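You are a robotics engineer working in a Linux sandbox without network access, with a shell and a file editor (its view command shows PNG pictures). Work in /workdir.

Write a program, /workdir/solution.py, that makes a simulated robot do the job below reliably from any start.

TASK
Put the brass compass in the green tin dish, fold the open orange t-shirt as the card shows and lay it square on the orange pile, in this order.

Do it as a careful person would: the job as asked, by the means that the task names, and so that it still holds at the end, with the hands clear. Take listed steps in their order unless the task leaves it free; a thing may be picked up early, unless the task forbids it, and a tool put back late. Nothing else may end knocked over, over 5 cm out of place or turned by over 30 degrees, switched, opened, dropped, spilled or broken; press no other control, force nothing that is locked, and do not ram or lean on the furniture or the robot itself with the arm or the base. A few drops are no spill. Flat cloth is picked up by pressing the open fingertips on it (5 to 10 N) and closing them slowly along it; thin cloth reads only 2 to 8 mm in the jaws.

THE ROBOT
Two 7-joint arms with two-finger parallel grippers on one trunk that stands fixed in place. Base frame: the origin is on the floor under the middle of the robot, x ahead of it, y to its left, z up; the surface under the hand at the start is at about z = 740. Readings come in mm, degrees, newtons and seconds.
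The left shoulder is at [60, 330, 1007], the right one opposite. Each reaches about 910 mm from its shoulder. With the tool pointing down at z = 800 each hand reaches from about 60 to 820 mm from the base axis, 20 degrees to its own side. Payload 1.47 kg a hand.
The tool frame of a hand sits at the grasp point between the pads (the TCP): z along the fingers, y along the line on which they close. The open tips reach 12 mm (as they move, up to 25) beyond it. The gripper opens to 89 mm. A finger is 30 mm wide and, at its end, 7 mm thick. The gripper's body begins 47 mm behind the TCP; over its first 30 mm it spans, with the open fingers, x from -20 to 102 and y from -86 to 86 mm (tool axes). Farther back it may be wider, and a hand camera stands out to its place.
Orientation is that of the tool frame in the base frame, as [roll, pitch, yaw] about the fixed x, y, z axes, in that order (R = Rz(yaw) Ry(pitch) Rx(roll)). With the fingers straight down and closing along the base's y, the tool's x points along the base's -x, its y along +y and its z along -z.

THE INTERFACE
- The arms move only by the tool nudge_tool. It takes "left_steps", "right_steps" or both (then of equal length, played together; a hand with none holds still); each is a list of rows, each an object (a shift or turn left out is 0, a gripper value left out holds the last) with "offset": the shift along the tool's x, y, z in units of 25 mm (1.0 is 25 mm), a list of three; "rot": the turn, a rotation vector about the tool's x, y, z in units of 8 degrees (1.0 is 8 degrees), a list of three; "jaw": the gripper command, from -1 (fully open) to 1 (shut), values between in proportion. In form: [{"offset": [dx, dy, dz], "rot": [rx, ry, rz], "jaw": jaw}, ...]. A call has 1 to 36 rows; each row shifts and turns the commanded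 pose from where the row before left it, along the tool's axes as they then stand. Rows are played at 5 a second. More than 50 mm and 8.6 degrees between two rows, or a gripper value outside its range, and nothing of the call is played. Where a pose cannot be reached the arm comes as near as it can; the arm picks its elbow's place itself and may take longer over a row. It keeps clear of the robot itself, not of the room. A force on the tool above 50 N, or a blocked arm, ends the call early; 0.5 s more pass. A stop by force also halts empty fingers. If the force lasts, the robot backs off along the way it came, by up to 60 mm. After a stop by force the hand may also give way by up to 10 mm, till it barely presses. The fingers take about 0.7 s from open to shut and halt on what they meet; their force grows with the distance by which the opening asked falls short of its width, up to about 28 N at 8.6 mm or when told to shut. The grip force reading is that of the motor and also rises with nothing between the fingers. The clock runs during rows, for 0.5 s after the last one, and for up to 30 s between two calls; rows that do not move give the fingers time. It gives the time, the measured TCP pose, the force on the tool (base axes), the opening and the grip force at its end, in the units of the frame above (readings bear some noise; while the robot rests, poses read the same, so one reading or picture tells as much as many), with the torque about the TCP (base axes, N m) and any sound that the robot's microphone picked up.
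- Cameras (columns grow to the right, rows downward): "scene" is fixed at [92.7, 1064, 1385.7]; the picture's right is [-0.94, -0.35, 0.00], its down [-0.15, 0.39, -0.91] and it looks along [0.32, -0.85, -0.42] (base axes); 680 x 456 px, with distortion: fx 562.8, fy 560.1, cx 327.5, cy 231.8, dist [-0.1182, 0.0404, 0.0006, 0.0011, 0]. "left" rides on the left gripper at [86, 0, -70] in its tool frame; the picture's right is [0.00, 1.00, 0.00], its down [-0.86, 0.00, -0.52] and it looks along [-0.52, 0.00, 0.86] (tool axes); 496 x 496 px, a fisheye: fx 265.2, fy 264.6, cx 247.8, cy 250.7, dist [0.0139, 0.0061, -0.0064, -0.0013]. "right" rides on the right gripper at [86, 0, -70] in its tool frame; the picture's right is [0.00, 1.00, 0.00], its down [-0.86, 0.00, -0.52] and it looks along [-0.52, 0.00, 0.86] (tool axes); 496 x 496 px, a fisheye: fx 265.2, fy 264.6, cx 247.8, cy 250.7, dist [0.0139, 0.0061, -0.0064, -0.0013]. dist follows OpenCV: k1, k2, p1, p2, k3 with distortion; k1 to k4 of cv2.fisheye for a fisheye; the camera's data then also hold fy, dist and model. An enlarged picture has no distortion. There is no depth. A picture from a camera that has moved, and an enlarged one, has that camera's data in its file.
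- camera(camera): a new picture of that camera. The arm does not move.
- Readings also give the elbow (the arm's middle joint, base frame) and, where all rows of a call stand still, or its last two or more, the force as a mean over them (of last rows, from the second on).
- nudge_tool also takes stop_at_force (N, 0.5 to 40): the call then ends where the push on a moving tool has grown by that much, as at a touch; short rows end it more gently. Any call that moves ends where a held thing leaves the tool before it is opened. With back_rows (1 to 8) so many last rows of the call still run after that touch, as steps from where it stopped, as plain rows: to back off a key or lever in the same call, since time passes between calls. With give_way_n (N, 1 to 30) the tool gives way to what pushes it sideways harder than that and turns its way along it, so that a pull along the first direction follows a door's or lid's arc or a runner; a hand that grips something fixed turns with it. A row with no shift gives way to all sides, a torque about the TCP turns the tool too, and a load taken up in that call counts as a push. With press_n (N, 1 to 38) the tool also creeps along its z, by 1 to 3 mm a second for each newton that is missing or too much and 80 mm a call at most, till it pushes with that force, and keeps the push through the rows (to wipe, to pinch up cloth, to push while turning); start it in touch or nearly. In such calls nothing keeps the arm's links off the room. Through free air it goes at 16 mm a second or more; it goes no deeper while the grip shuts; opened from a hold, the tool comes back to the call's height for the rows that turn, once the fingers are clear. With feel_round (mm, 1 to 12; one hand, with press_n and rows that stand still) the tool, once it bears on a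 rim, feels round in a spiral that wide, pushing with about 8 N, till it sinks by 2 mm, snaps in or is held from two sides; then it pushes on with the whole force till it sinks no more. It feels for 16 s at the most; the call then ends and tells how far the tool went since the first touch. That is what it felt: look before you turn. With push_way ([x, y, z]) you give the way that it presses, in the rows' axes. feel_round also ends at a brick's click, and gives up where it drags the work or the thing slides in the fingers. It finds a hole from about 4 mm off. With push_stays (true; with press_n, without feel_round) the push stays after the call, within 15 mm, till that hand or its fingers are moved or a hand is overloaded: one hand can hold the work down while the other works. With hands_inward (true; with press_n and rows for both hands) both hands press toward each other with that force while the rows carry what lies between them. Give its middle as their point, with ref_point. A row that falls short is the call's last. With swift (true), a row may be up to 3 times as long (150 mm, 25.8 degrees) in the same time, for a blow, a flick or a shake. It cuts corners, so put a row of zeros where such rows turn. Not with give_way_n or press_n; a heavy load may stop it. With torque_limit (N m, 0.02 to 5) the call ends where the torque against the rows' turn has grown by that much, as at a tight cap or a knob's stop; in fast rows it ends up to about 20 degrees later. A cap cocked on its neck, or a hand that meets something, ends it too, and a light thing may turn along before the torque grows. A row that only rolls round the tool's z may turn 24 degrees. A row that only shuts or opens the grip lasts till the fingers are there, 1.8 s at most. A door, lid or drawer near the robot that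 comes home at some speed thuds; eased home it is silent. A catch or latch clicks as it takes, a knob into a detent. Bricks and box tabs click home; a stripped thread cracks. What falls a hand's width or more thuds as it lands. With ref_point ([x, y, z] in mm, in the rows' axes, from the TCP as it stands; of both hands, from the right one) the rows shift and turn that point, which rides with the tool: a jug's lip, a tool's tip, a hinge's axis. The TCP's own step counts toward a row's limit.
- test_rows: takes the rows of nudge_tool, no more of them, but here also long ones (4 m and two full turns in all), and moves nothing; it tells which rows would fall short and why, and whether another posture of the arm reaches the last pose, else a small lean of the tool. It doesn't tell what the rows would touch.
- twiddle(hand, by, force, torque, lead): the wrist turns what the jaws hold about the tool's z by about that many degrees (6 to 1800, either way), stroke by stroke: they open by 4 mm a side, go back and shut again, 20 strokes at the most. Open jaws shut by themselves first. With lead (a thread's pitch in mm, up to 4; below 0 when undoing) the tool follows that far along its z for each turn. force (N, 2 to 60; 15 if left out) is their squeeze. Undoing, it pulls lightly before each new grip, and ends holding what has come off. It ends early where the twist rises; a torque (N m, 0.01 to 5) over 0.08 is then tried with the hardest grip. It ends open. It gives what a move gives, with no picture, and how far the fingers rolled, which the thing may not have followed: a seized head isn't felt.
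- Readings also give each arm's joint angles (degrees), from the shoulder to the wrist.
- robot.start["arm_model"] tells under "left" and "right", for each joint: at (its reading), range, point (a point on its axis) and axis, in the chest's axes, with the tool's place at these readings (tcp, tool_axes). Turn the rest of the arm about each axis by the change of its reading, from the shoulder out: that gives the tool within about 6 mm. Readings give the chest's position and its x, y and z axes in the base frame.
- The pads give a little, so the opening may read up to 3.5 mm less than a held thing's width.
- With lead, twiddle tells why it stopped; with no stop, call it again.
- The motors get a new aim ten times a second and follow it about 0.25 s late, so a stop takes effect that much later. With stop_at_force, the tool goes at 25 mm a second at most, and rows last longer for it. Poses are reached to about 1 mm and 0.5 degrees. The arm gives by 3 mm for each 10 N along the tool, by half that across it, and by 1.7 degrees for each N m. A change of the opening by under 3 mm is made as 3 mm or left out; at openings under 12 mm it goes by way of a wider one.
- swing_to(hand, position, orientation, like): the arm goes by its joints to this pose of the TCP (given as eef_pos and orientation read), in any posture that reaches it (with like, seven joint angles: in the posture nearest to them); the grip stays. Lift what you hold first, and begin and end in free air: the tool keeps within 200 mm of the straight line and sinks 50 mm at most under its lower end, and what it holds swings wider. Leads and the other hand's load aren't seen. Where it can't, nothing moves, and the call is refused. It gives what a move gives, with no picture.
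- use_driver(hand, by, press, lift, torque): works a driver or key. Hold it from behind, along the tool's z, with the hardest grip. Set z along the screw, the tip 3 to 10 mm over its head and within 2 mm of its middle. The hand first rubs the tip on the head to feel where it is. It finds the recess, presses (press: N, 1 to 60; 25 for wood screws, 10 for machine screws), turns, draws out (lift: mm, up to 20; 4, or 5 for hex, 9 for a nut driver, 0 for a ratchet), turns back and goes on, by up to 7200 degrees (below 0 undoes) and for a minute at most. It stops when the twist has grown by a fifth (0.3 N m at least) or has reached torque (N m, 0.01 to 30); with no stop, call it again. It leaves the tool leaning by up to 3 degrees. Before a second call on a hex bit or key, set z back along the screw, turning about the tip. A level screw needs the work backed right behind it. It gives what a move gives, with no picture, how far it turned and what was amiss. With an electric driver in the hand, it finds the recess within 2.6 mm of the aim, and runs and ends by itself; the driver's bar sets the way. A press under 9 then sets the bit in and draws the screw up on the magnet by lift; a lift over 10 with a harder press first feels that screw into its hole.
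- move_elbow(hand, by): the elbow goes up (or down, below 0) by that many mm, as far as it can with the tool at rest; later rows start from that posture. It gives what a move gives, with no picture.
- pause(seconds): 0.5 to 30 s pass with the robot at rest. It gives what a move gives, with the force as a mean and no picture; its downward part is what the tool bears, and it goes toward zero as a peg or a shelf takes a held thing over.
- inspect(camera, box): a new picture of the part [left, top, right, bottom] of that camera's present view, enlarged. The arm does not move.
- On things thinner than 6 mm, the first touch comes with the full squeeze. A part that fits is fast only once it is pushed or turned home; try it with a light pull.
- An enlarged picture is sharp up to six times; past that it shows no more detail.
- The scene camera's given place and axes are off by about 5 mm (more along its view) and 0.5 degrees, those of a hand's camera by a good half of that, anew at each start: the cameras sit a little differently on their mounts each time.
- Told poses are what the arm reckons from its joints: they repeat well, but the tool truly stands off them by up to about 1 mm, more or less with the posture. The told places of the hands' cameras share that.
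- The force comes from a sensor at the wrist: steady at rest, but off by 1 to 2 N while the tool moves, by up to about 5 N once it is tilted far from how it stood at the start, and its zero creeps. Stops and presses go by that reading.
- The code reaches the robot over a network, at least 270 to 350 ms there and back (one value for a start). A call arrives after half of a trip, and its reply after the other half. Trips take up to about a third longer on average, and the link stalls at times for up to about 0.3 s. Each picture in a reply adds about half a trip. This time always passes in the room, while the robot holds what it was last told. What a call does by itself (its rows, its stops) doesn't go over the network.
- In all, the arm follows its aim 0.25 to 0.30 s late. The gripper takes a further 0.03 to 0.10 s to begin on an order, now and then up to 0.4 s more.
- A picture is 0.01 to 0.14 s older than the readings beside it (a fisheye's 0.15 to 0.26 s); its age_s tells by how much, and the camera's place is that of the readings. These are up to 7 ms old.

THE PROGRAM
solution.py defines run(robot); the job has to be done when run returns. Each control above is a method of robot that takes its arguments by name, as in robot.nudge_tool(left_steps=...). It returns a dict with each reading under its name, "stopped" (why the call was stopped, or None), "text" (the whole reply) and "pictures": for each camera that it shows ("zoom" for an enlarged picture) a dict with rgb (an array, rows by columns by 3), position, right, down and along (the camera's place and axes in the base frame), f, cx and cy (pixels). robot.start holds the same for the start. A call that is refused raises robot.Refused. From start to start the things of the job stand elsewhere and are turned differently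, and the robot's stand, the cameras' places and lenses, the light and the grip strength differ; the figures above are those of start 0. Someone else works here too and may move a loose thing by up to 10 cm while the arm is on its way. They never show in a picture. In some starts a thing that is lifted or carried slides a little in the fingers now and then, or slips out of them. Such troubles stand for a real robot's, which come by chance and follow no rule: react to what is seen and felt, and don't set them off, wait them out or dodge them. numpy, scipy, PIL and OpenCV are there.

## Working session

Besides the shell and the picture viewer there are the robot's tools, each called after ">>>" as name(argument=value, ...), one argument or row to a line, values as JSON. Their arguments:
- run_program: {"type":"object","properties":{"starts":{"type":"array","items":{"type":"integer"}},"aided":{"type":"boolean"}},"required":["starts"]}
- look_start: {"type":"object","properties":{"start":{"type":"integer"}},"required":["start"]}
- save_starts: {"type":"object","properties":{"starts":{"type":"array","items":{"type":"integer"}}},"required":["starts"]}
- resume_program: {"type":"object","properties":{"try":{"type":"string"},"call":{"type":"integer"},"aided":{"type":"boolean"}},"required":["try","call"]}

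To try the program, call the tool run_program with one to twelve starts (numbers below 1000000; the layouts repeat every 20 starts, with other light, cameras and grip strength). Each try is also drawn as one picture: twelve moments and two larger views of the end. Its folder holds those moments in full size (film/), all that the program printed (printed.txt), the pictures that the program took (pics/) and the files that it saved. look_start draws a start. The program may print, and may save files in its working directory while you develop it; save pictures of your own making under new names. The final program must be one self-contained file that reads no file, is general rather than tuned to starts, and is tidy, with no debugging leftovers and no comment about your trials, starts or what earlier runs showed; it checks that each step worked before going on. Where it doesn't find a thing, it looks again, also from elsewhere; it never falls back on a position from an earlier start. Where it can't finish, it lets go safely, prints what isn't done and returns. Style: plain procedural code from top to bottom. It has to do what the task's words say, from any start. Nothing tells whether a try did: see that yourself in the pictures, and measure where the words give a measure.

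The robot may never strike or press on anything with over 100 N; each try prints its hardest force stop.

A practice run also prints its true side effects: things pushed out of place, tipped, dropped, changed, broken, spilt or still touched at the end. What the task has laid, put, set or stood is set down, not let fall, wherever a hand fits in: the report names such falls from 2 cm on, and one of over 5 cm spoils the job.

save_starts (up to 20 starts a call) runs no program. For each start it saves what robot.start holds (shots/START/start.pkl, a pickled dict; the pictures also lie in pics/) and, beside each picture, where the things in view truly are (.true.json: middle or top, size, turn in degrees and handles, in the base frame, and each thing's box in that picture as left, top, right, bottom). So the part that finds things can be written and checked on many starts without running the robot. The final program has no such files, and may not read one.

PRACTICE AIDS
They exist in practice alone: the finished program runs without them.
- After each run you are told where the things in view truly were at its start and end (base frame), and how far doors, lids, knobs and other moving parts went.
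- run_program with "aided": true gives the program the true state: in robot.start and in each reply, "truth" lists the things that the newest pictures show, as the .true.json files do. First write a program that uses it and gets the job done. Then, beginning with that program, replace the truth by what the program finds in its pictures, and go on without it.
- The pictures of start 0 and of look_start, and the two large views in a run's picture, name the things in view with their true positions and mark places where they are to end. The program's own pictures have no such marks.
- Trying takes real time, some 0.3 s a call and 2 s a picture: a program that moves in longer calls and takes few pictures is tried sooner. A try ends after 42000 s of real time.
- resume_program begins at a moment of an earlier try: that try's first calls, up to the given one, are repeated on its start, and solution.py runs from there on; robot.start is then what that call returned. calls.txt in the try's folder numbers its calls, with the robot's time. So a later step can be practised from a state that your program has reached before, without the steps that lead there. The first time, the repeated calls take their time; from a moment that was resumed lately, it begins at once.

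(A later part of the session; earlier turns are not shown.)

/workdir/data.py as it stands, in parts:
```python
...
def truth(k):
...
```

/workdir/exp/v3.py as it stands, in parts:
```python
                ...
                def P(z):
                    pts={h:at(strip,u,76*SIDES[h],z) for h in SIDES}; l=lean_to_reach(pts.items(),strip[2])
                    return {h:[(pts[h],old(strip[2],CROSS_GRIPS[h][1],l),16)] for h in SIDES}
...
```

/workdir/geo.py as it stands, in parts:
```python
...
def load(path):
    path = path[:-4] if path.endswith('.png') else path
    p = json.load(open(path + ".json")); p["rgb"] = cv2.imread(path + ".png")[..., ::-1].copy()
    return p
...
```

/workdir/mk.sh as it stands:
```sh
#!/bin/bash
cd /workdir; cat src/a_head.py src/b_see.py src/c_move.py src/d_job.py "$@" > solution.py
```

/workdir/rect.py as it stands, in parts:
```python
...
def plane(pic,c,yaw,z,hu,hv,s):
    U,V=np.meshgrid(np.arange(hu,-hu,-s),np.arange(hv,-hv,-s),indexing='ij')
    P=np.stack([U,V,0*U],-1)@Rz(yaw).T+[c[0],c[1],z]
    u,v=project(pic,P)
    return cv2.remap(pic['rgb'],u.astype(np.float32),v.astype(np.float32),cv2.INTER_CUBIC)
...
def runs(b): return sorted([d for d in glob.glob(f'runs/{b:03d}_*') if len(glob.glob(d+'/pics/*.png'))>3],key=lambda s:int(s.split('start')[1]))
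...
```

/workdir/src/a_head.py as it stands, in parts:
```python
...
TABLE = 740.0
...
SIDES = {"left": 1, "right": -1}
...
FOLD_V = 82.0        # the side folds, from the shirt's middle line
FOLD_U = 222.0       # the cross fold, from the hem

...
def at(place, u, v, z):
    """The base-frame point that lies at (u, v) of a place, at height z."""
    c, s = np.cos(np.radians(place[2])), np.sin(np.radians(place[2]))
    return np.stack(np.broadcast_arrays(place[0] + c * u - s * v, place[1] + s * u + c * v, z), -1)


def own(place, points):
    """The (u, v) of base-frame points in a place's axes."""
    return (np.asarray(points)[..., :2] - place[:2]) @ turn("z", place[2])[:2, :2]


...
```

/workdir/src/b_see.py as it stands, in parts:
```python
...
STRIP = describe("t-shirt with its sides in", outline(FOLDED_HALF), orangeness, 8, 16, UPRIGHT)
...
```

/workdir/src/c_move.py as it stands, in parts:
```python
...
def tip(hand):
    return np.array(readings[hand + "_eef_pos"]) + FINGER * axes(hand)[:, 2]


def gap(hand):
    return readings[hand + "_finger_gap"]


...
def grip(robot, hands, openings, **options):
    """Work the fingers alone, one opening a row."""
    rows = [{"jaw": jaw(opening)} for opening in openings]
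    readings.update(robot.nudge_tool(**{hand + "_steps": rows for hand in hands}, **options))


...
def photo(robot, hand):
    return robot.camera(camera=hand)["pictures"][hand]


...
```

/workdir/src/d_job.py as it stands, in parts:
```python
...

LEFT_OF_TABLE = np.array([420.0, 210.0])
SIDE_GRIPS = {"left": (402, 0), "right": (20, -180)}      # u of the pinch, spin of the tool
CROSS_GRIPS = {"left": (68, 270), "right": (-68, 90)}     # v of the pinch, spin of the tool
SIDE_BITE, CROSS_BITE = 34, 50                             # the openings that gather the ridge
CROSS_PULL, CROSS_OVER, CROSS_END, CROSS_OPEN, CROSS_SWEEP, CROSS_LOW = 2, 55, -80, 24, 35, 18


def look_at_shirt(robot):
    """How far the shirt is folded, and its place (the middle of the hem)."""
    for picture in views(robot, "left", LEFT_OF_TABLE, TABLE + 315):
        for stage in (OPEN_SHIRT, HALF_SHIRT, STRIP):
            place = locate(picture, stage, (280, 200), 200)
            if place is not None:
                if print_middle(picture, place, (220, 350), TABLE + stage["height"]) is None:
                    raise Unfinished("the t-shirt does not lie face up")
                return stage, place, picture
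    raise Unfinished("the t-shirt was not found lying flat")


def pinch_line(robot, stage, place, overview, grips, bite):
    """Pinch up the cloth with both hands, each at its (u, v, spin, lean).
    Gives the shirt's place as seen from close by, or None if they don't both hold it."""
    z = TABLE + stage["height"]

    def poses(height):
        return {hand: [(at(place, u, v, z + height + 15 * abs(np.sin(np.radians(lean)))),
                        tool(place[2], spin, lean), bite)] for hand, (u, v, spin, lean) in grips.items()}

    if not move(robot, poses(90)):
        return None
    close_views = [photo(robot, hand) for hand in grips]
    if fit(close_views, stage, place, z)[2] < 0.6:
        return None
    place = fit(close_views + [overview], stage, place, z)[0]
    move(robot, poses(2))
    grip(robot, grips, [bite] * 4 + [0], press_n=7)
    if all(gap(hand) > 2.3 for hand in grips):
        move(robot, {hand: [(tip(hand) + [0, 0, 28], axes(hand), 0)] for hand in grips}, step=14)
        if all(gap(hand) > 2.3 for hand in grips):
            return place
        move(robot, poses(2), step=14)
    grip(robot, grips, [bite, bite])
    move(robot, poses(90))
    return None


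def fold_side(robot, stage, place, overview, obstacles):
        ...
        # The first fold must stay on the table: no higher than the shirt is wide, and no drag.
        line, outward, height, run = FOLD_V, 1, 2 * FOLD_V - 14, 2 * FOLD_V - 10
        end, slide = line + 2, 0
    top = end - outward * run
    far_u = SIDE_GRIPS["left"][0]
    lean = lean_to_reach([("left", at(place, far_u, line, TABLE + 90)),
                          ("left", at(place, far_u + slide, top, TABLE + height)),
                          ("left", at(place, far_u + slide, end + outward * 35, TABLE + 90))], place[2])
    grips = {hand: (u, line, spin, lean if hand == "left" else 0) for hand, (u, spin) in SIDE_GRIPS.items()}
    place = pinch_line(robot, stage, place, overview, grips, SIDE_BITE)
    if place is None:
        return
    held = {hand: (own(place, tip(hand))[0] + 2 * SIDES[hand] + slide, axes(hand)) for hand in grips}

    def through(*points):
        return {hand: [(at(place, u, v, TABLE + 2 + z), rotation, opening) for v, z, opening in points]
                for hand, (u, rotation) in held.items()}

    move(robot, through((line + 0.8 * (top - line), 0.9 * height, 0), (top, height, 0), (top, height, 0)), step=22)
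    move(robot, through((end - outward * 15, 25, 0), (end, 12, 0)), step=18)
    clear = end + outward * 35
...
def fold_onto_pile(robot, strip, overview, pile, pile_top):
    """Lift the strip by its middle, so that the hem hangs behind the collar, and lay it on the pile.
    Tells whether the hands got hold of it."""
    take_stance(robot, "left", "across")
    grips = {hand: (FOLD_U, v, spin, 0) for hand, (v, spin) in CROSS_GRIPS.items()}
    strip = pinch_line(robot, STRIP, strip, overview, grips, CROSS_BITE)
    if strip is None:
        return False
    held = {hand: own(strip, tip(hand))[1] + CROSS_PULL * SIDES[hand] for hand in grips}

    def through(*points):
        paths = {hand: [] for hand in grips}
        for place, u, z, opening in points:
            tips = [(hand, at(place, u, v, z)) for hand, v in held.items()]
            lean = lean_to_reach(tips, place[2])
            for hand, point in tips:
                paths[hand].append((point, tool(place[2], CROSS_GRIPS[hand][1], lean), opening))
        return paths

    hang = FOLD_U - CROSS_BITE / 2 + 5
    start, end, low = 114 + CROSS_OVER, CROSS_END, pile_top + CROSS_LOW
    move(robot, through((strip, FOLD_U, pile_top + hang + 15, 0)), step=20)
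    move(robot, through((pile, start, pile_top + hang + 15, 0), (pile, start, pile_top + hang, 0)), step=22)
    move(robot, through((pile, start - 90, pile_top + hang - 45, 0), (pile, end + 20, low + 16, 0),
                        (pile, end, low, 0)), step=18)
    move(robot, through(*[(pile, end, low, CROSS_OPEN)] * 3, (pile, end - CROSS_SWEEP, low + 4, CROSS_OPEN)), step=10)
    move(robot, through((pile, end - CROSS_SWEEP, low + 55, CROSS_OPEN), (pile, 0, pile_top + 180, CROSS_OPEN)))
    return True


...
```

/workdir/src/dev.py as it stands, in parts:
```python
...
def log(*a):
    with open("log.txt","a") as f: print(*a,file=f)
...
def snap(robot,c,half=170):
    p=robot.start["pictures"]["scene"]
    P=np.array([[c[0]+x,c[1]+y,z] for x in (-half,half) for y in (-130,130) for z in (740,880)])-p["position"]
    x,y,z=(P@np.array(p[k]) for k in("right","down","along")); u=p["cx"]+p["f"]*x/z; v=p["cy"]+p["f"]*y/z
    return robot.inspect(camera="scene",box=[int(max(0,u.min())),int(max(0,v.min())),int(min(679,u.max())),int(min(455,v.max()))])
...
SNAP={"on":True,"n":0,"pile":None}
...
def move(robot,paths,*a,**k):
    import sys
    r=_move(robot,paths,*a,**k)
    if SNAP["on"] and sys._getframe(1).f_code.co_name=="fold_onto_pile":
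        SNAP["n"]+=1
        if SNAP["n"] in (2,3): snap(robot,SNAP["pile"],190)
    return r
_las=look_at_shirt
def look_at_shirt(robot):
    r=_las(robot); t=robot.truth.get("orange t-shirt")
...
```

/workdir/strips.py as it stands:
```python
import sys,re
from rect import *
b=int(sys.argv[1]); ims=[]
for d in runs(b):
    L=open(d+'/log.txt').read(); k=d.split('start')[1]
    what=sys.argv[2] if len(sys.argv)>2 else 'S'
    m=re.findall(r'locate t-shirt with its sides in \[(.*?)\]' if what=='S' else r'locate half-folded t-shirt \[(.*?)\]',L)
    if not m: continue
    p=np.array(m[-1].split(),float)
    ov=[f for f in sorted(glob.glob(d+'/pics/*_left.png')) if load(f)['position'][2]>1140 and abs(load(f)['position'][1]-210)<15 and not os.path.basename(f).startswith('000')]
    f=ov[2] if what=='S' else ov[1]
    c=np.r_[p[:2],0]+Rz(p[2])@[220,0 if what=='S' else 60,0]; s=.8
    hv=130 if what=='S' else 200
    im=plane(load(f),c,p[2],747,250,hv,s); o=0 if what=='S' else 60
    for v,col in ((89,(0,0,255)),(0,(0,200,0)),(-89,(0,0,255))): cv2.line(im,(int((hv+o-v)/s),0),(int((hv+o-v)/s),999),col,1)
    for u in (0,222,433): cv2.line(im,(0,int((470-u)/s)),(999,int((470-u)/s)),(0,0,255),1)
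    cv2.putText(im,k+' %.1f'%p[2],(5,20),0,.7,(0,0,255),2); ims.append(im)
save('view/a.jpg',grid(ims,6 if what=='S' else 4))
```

View /workdir/view/b.jpg

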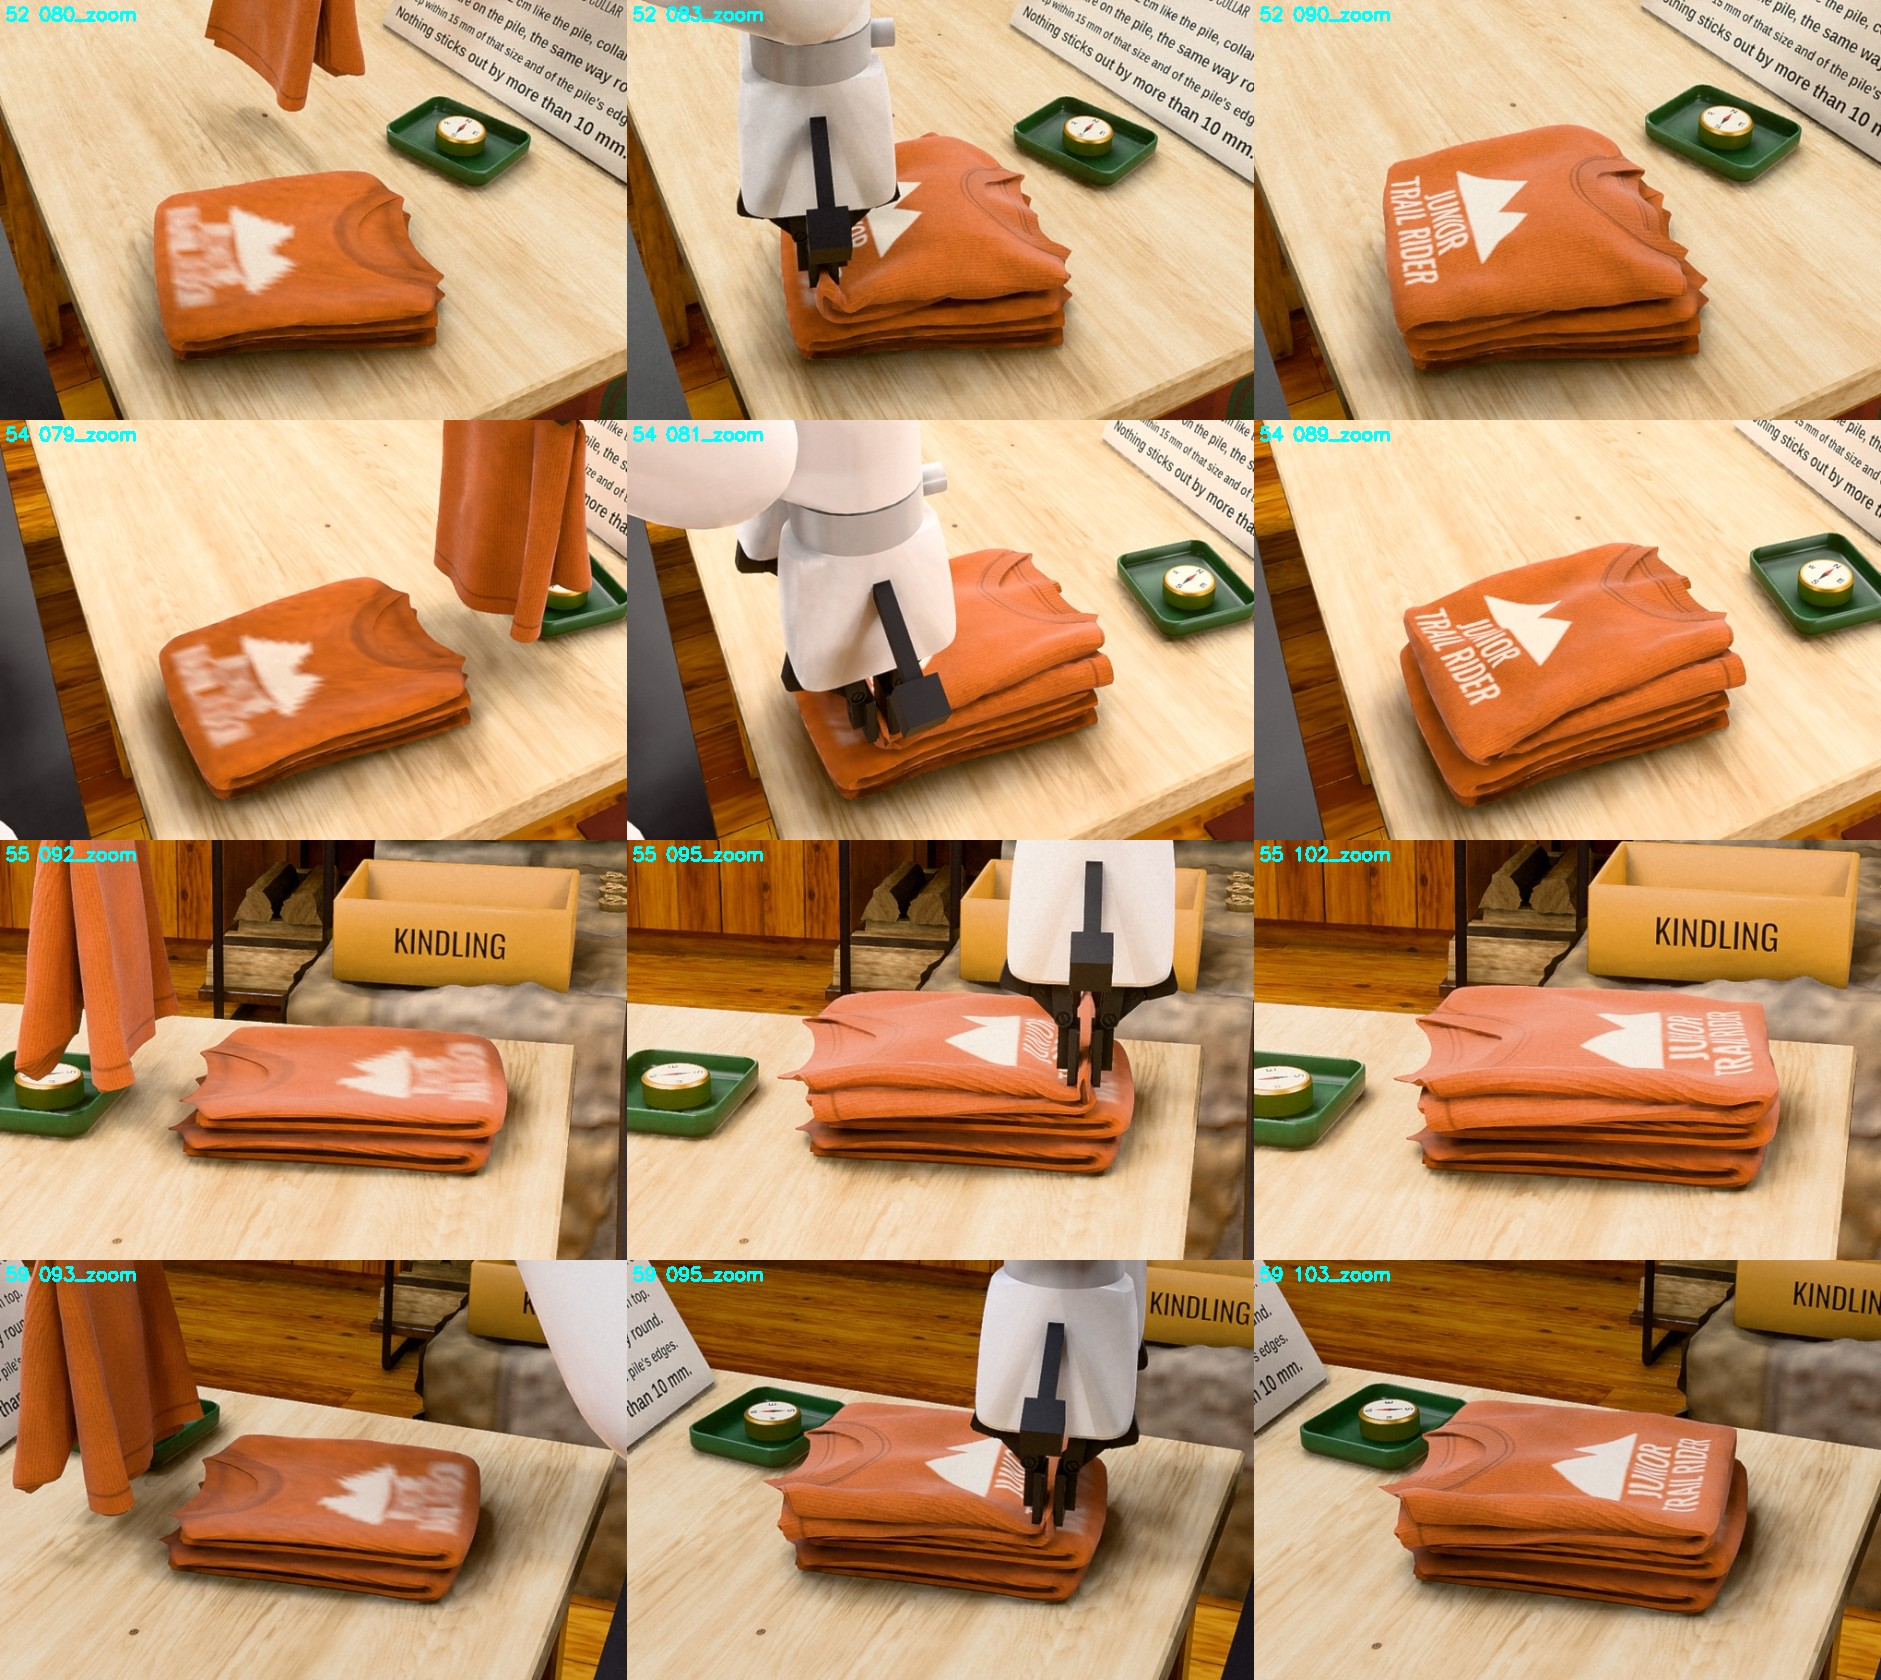

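```bash
cd /workdir; grep -h "shirt open" runs/014*/log.txt | head -3; cat > t9.py <<'E'
# skew of the print and of the edges in the strip, and pinch geometry, against the final skew
import re,sys
from rect import *
from meas import measure
exec(open('src/a_head.py').read()+open('src/b_see.py').read())
for b in map(int,sys.argv[1:]):
  for d in runs(b):
    L=open(d+'/log.txt').read()
    ov=[f for f in sorted(glob.glob(d+'/pics/*_left.png')) if load(f)['position'][2]>1140 and abs(load(f)['position'][1]-210)<15 and not os.path.basename(f).startswith('000')]
    p=np.array(re.findall(r'STRIP (.*)',L)[-1].split(),float)
    s=.5; c=at(p,290,0,0); im=plane(load(ov[2]),c,p[2],755,75,72,s).astype(float); o=im[...,1]/(im[...,0]+1)
    i,j=np.nonzero(o>(np.percentile(o,20)+np.percentile(o,95))/2); P=np.c_[365-i*s,72-j*s]
    best=max(np.arange(-10,10,.25),key=lambda a:(np.histogram(P@[np.cos(np.radians(a)),np.sin(np.radians(a))],np.arange(200,400,1.0))[0].astype(float)**2).sum())
    g=re.findall(r'fold_onto_pile/pinch_line/grip.*?l \[(.*?)\].*?r \[(.*?)\]',L)[-1]; l,r=[own(p,np.array(x.split(),float)) for x in g]
    m,var=measure(d)
    print(m[0],'strip print u %.0f v %.0f ang %.1f'%(*P.mean(0),best),'pinch',np.round(l),np.round(r),'final ang %.1f pr_u %.0f pr_v %.0f'%(m[16],m[14],m[15]),'dang %.1f du %.0f'%(m[16]-best,m[14]-(P[:,0].mean()-(l[0]+r[0])/2)),*var)
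E
python3 t9.py 13 14
```

```text
   shirt open t-shirt top 748.0 corners [[-1.0, 164.0], [-0.0, -170.0], [347.0, -255.0], [345.0, 250.0]] neck [434.  -2.]
   shirt open t-shirt top 748.0 corners [[-3.0, 166.0], [-5.0, -167.0], [341.0, -255.0], [344.0, 251.0]] neck [430.  -3.]
   shirt open t-shirt top 748.0 corners [[1.0, 172.0], [0.0, -162.0], [346.0, -249.0], [347.0, 256.0]] neck [434.   4.]
40 strip print u 289 v 4 ang 0.2 pinch [225.  70.] [225. -71.] final ang 4.0 pr_u -35 pr_v 7 dang 3.8 du -99
41 strip print u 278 v 4 ang 1.2 pinch [224.  69.] [224. -69.] final ang 5.0 pr_u -50 pr_v 4 dang 3.8 du -104
42 strip print u 280 v 0 ang -0.5 pinch [213.  74.] [213. -65.] final ang 2.2 pr_u -32 pr_v 3 dang 2.8 du -99
43 strip print u 275 v 1 ang 1.0 pinch [214.  70.] [215. -71.] final ang 2.2 pr_u -30 pr_v 4 dang 1.2 du -91
44 strip print u 278 v 2 ang 1.5 pinch [218.  69.] [216. -69.] final ang 1.8 pr_u -44 pr_v 3 dang 0.2 du -105
45 strip print u 280 v -0 ang 1.0 pinch [224.  71.] [223. -70.] final ang 1.8 pr_u -58 pr_v -3 dang 0.8 du -114
46 strip print u 278 v 2 ang 0.2 pinch [217.  61.] [218. -60.] final ang 4.2 pr_u -53 pr_v 2 dang 4.0 du -113
47 strip print u 284 v 6 ang 2.5 pinch [220.  62.] [220. -59.] final ang 3.5 pr_u -51 pr_v 8 dang 1.0 du -115
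48 strip print u 272 v 3 ang -0.5 pinch [224.  73.] [223. -66.] final ang 0.8 pr_u -46 pr_v 2 dang 1.2 du -94
49 strip print u 278 v 3 ang -1.0 pinch [213.  70.] [212. -71.] final ang 4.5 pr_u -48 pr_v 11 dang 5.5 du -113
50 strip print u 277 v 9 ang 1.5 pinch [209.  73.] [210. -66.] final ang 1.2 pr_u -25 pr_v 12 dang -0.2 du -92
51 strip print u 276 v 3 ang 1.5 pinch [222.  68.] [223. -71.] final ang 0.8 pr_u -48 pr_v 6 dang -0.8 du -102
52 strip print u 278 v 1 ang 0.2 pinch [223.  53.] [224. -55.] final ang 2.5 pr_u -61 pr_v 10 dang 2.2 du -115 vh 52 roll 0 
53 strip print u 278 v 3 ang 1.5 pinch [222.  56.] [221. -61.] final ang 1.0 pr_u -61 pr_v -3 dang -0.5 du -118 vh 60 roll 4 
54 strip print u 279 v 9 ang 2.2 pinch [223.  70.] [224. -64.] final ang 5.0 pr_u -42 pr_v 7 dang 2.8 du -97 vh 68 roll 5 
55 strip print u 281 v -1 ang 0.0 pinch [224.  65.] [223. -69.] final ang 3.2 pr_u -48 pr_v 6 dang 3.2 du -106 vh 68 roll 0 iron
56 strip print u 280 v 1 ang -0.2 pinch [225.  55.] [223. -54.] final ang 3.2 pr_u -51 pr_v 14 dang 3.5 du -107 vh 52 roll 0 
57 strip print u 280 v -0 ang 1.0 pinch [222.  60.] [222. -57.] final ang 0.8 pr_u -53 pr_v 3 dang -0.2 du -112 vh 60 roll 4 
58 strip print u 280 v 2 ang 1.5 pinch [227.  67.] [226. -66.] final ang 5.5 pr_u -46 pr_v 3 dang 4.0 du -100 vh 68 roll 5 
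59 strip print u 278 v 5 ang 0.2 pinch [226.  70.] [224. -64.] final ang 0.2 pr_u -36 pr_v 5 dang 0.0 du -88 vh 68 roll 0 iron
60 strip print u 278 v 6 ang 0.0 pinch [223.  69.] [222. -66.] final ang 1.2 pr_u -44 pr_v 5 dang 1.2 du -100 vh 68 roll 0 iron
61 strip print u 284 v 2 ang 0.2 pinch [229.  60.] [230. -56.] final ang -2.5 pr_u -45 pr_v -1 dang -2.8 du -99 vh 60 roll 4 
62 strip print u 283 v 1 ang 1.5 pinch [226.  68.] [224. -67.] final ang 5.2 pr_u -50 pr_v 0 dang 3.8 du -109 vh 68 roll 5 
63 strip print u 282 v 0 ang 0.0 pinch [235.  68.] [234. -67.] final ang 1.0 pr_u -34 pr_v -5 dang 1.0 du -80 vh 68 roll 0 iron
```

```bash
cd /workdir; sed -i 's/for v,col in ((89,(0,0,255)),(0,(0,200,0)),(-89,(0,0,255)))/for v,col in ((85,(0,0,255)),(0,(0,200,0)),(-85,(0,0,255)))/' strips.py; python3 strips.py 14 H; python3 -c "
import cv2; a=cv2.imread('view/a.jpg'); cv2.imwrite('view/a.jpg',a[:1250])"; cp view/a.jpg view/b.jpg;  python3 strips.py 14 S;  python3 -c "
import cv2; a=cv2.imread('view/a.jpg'); cv2.imwrite('view/a.jpg',a[:625])"
```

```text
(no output)
```

View /workdir/view/b.jpg

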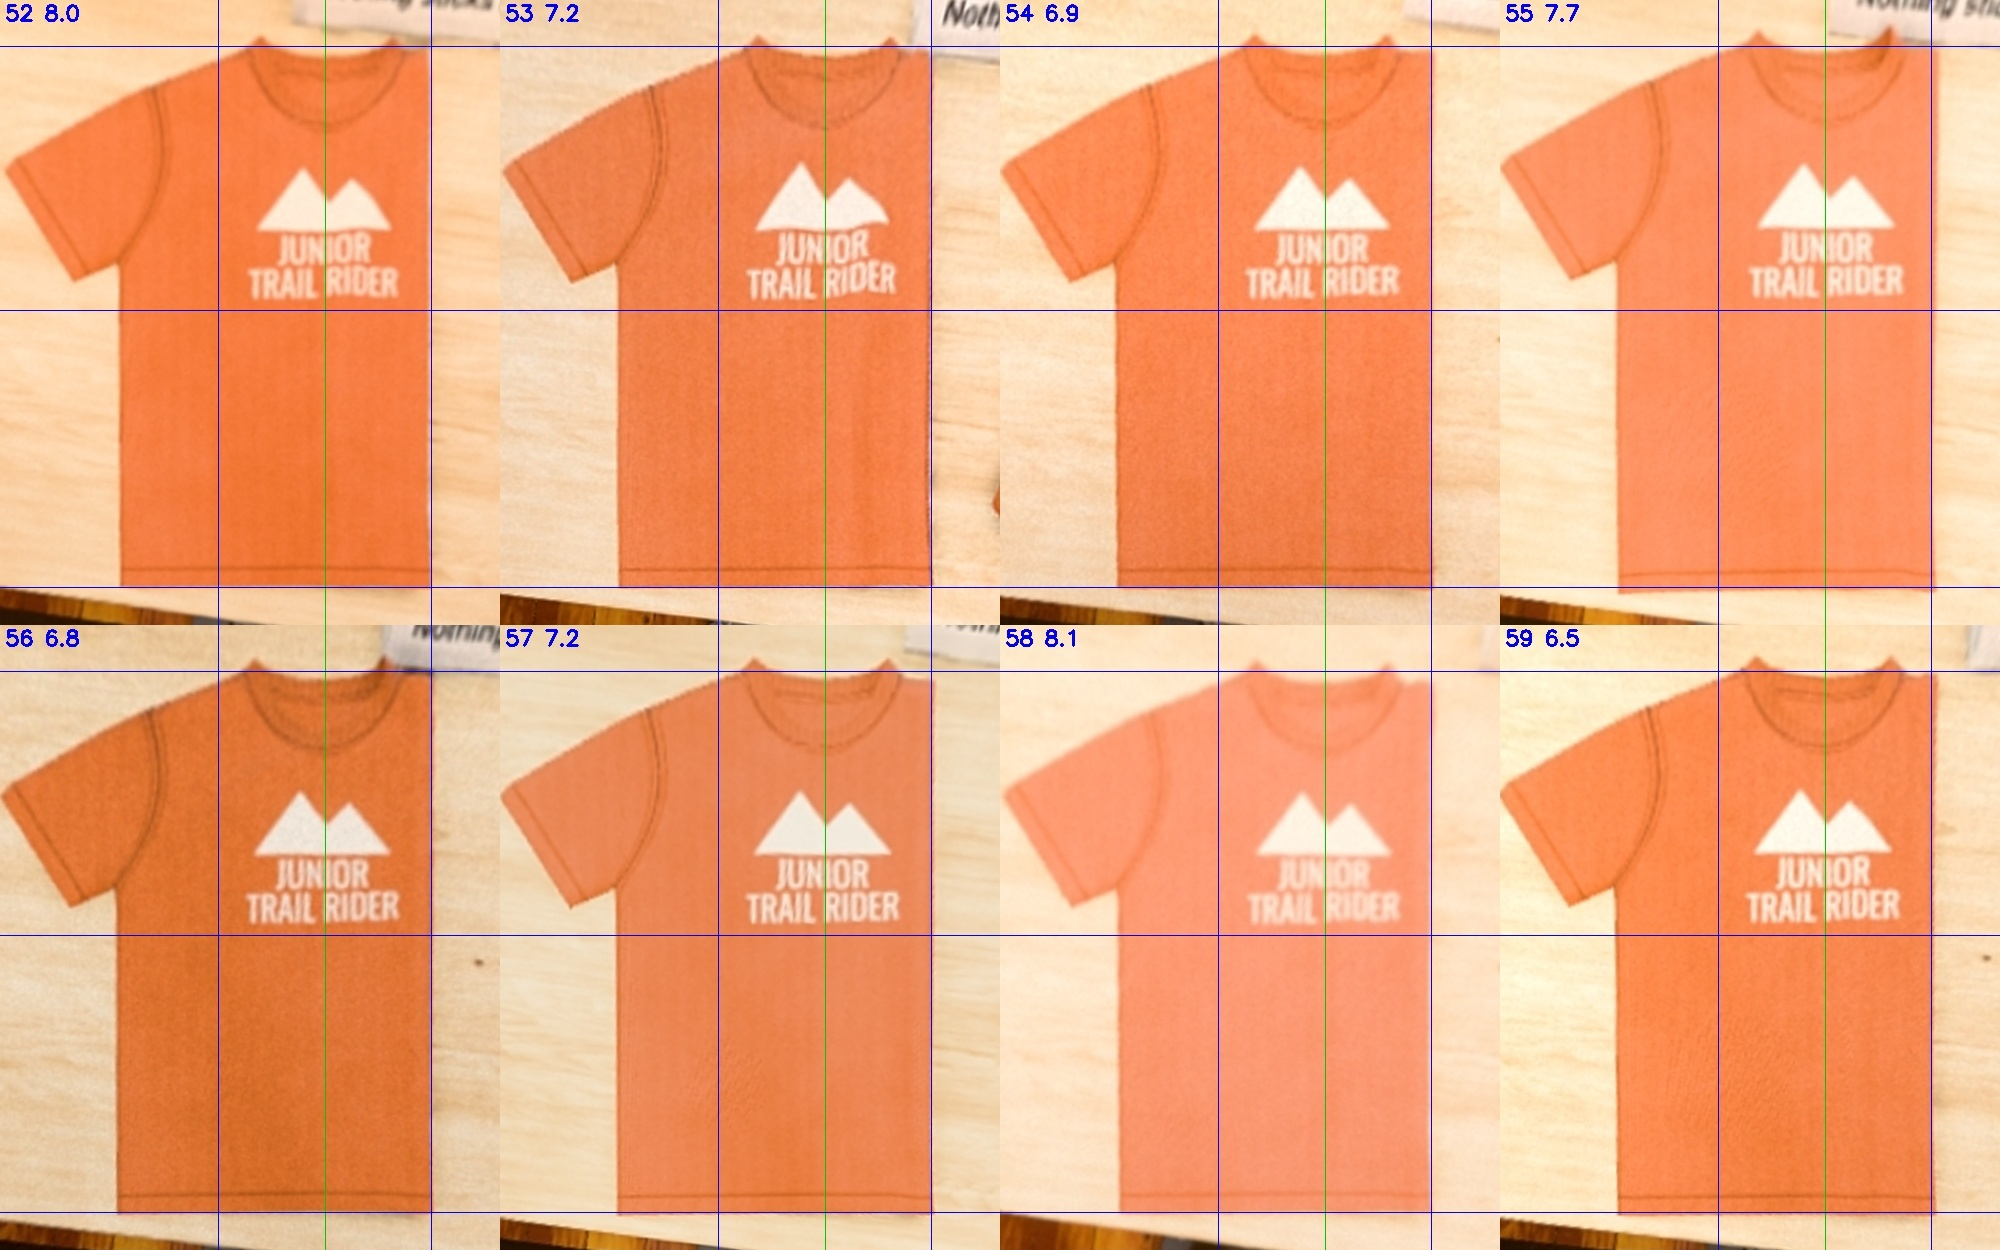

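View /workdir/view/a.jpg

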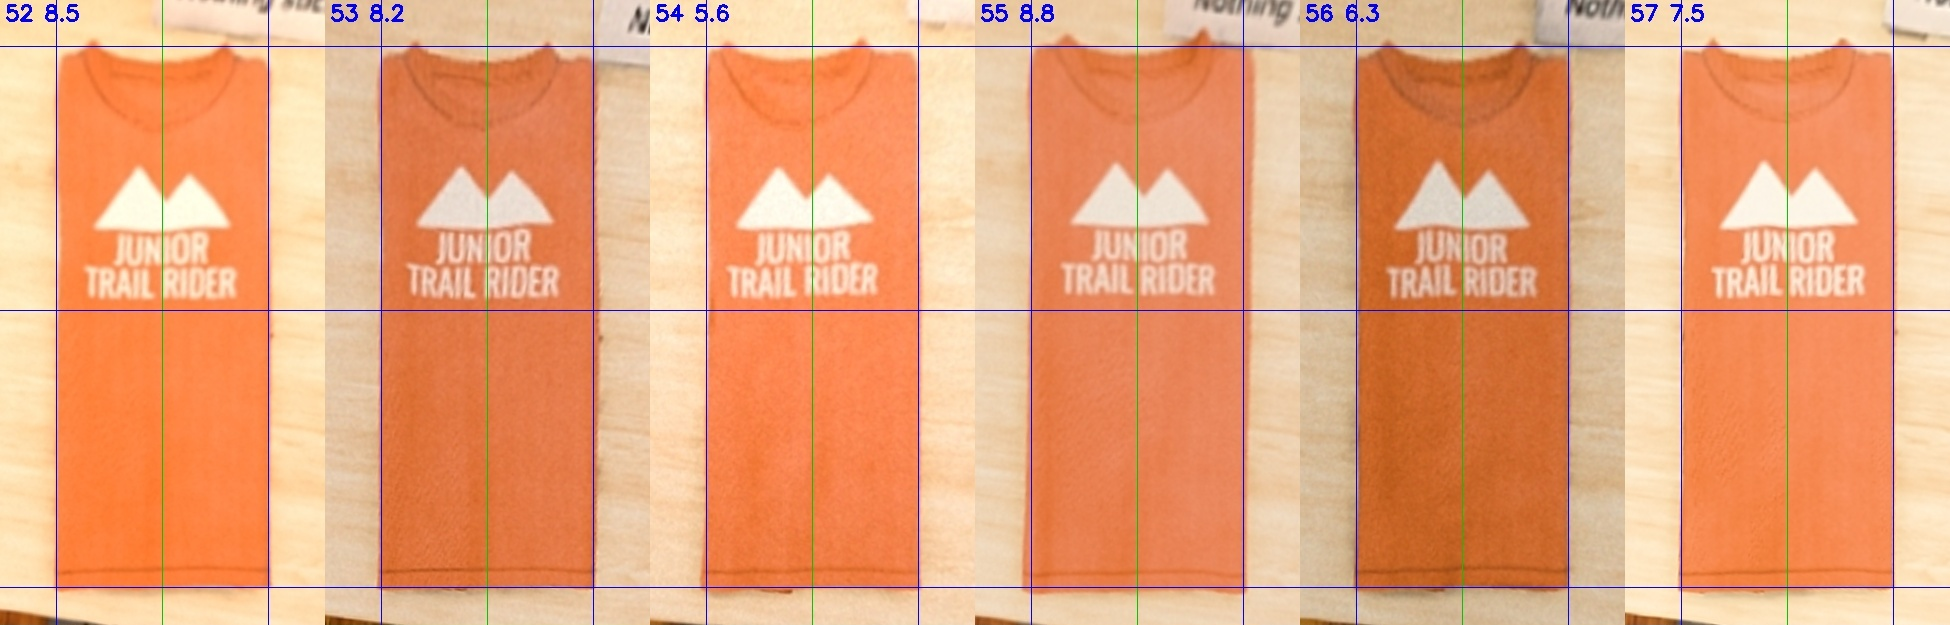

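```bash
cd /workdir; python3 - <<'E'
s=open('src/d_job.py').read()
a=s.index("LEFT_OF_TABLE = "); b=s.index("def look_at_shirt")
s=s[:a]+'''LEFT_OF_TABLE = np.array([420.0, 210.0])

# Where each hand pinches: u, v and the tool's spin. For the side folds, v counts from the fold line.
SIDE_GRIPS = {"left": (402, 4, 0), "right": (20, 0, -180)}
CROSS_GRIPS = {"left": (FOLD_U - 2, 69, 270), "right": (FOLD_U + 2, -69, 90)}
SIDE_BITE, CROSS_BITE = 34, 50    # the openings from which the fingers gather the cloth
PRESS = 7
CROSS_PULL, CROSS_OVER, CROSS_END, CROSS_OPEN, CROSS_SWEEP, CROSS_LOW = 2, 55, -83, 24, 35, 18


def both_hold():
    return all(gap(hand) > 2.3 for hand in SIDES)


'''+s[b:]
s=s.replace('''    grip(robot, grips, [bite] * 4 + [0], press_n=7)
    if all(gap(hand) > 2.3 for hand in grips):
''','''    grip(robot, grips, [bite] * 4 + [0], press_n=PRESS)
    if both_hold():
''').replace('''        if all(gap(hand) > 2.3 for hand in grips):
            return place''','''        if both_hold():
            return place''')
s=s.replace('''    grips = {hand: (u, line, spin, lean if hand == "left" else 0) for hand, (u, spin) in SIDE_GRIPS.items()}''',
'''    grips = {hand: (u, line + v, spin, lean if hand == "left" else 0) for hand, (u, v, spin) in SIDE_GRIPS.items()}''')
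s=s.replace('''        return {hand: [(at(place, u, v, TABLE + 2 + z), rotation, opening) for v, z, opening in points]
                for hand, (u, rotation) in held.items()}

    move(robot, through((line + 0.8 * (top - line), 0.9 * height, 0), (top, height, 0), (top, height, 0)), step=22)
''','''        return {hand: [(at(place, u, v + SIDE_GRIPS[hand][1], TABLE + 2 + z), rotation, opening)
                       for v, z, opening in points] for hand, (u, rotation) in held.items()}

    move(robot, through((line + 0.8 * (top - line), 0.9 * height, 0), (top, height, 0), (top, height, 0)), step=22)
    if not both_hold():
        end = line
''')
s=s.replace("grips = {hand: (FOLD_U, v, spin, 0) for hand, (v, spin) in CROSS_GRIPS.items()}","grips = {hand: (u, v, spin, 0) for hand, (u, v, spin) in CROSS_GRIPS.items()}")
s=s.replace("CROSS_GRIPS[hand][1], lean)","CROSS_GRIPS[hand][2], lean)")
open('src/d_job.py','w').write(s)
s=open('src/a_head.py').read()
s=s.replace("FOLD_U = 222.0","FOLD_U = 223.0")
open('src/a_head.py','w').write(s)
s=open('src/dev.py').read()
s=s.replace('''        if SNAP["n"] in (2,3): snap(robot,SNAP["pile"],190)
''','''        if SNAP["n"] in (2,3):
            snap(robot,SNAP["pile"],190); tlog(robot,"HANG" if SNAP["n"]==2 else "LAID",SNAP["pile"])
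            photo(robot,"left"); photo(robot,"right")
''')
s+='''def tlog(robot,tag,F):
    t=robot.truth.get("orange t-shirt")
    if t: P=np.array(t["own_corners"]+[t["neck"]]+[tip("left"),tip("right")]); log("  ",tag,np.round(np.c_[own(F,P),P[:,2]]).astype(int).tolist())
_pl=pinch_line
def pinch_line(robot,stage,place,*a):
    if stage is STRIP: tlog(robot,"BEFORE",place)
    r=_pl(robot,stage,place,*a)
    if stage is STRIP and r is not None and SNAP["on"]: photo(robot,"left"); photo(robot,"right"); tlog(robot,"PINCHED",place); log("   REFIT",*np.round(r,1))
    return r
'''
open('src/dev.py','w').write(s)
E
cat > exp/v4.py <<'E'
def variant(robot,k):
    global CROSS_BITE,fold_onto_pile
    m=k%4; CROSS_BITE=(50,50,58,58)[m]; press=(6,10,6,10)[m]
    log("VARIANT bite",CROSS_BITE,"press",press)
    f=fold_onto_pile
    def g(*a):
        global PRESS
        PRESS=press; return f(*a)
    fold_onto_pile=g
E
./mk.sh src/dev.py exp/v4.py; python3 -c "import solution"
```

```text
(no output)
```

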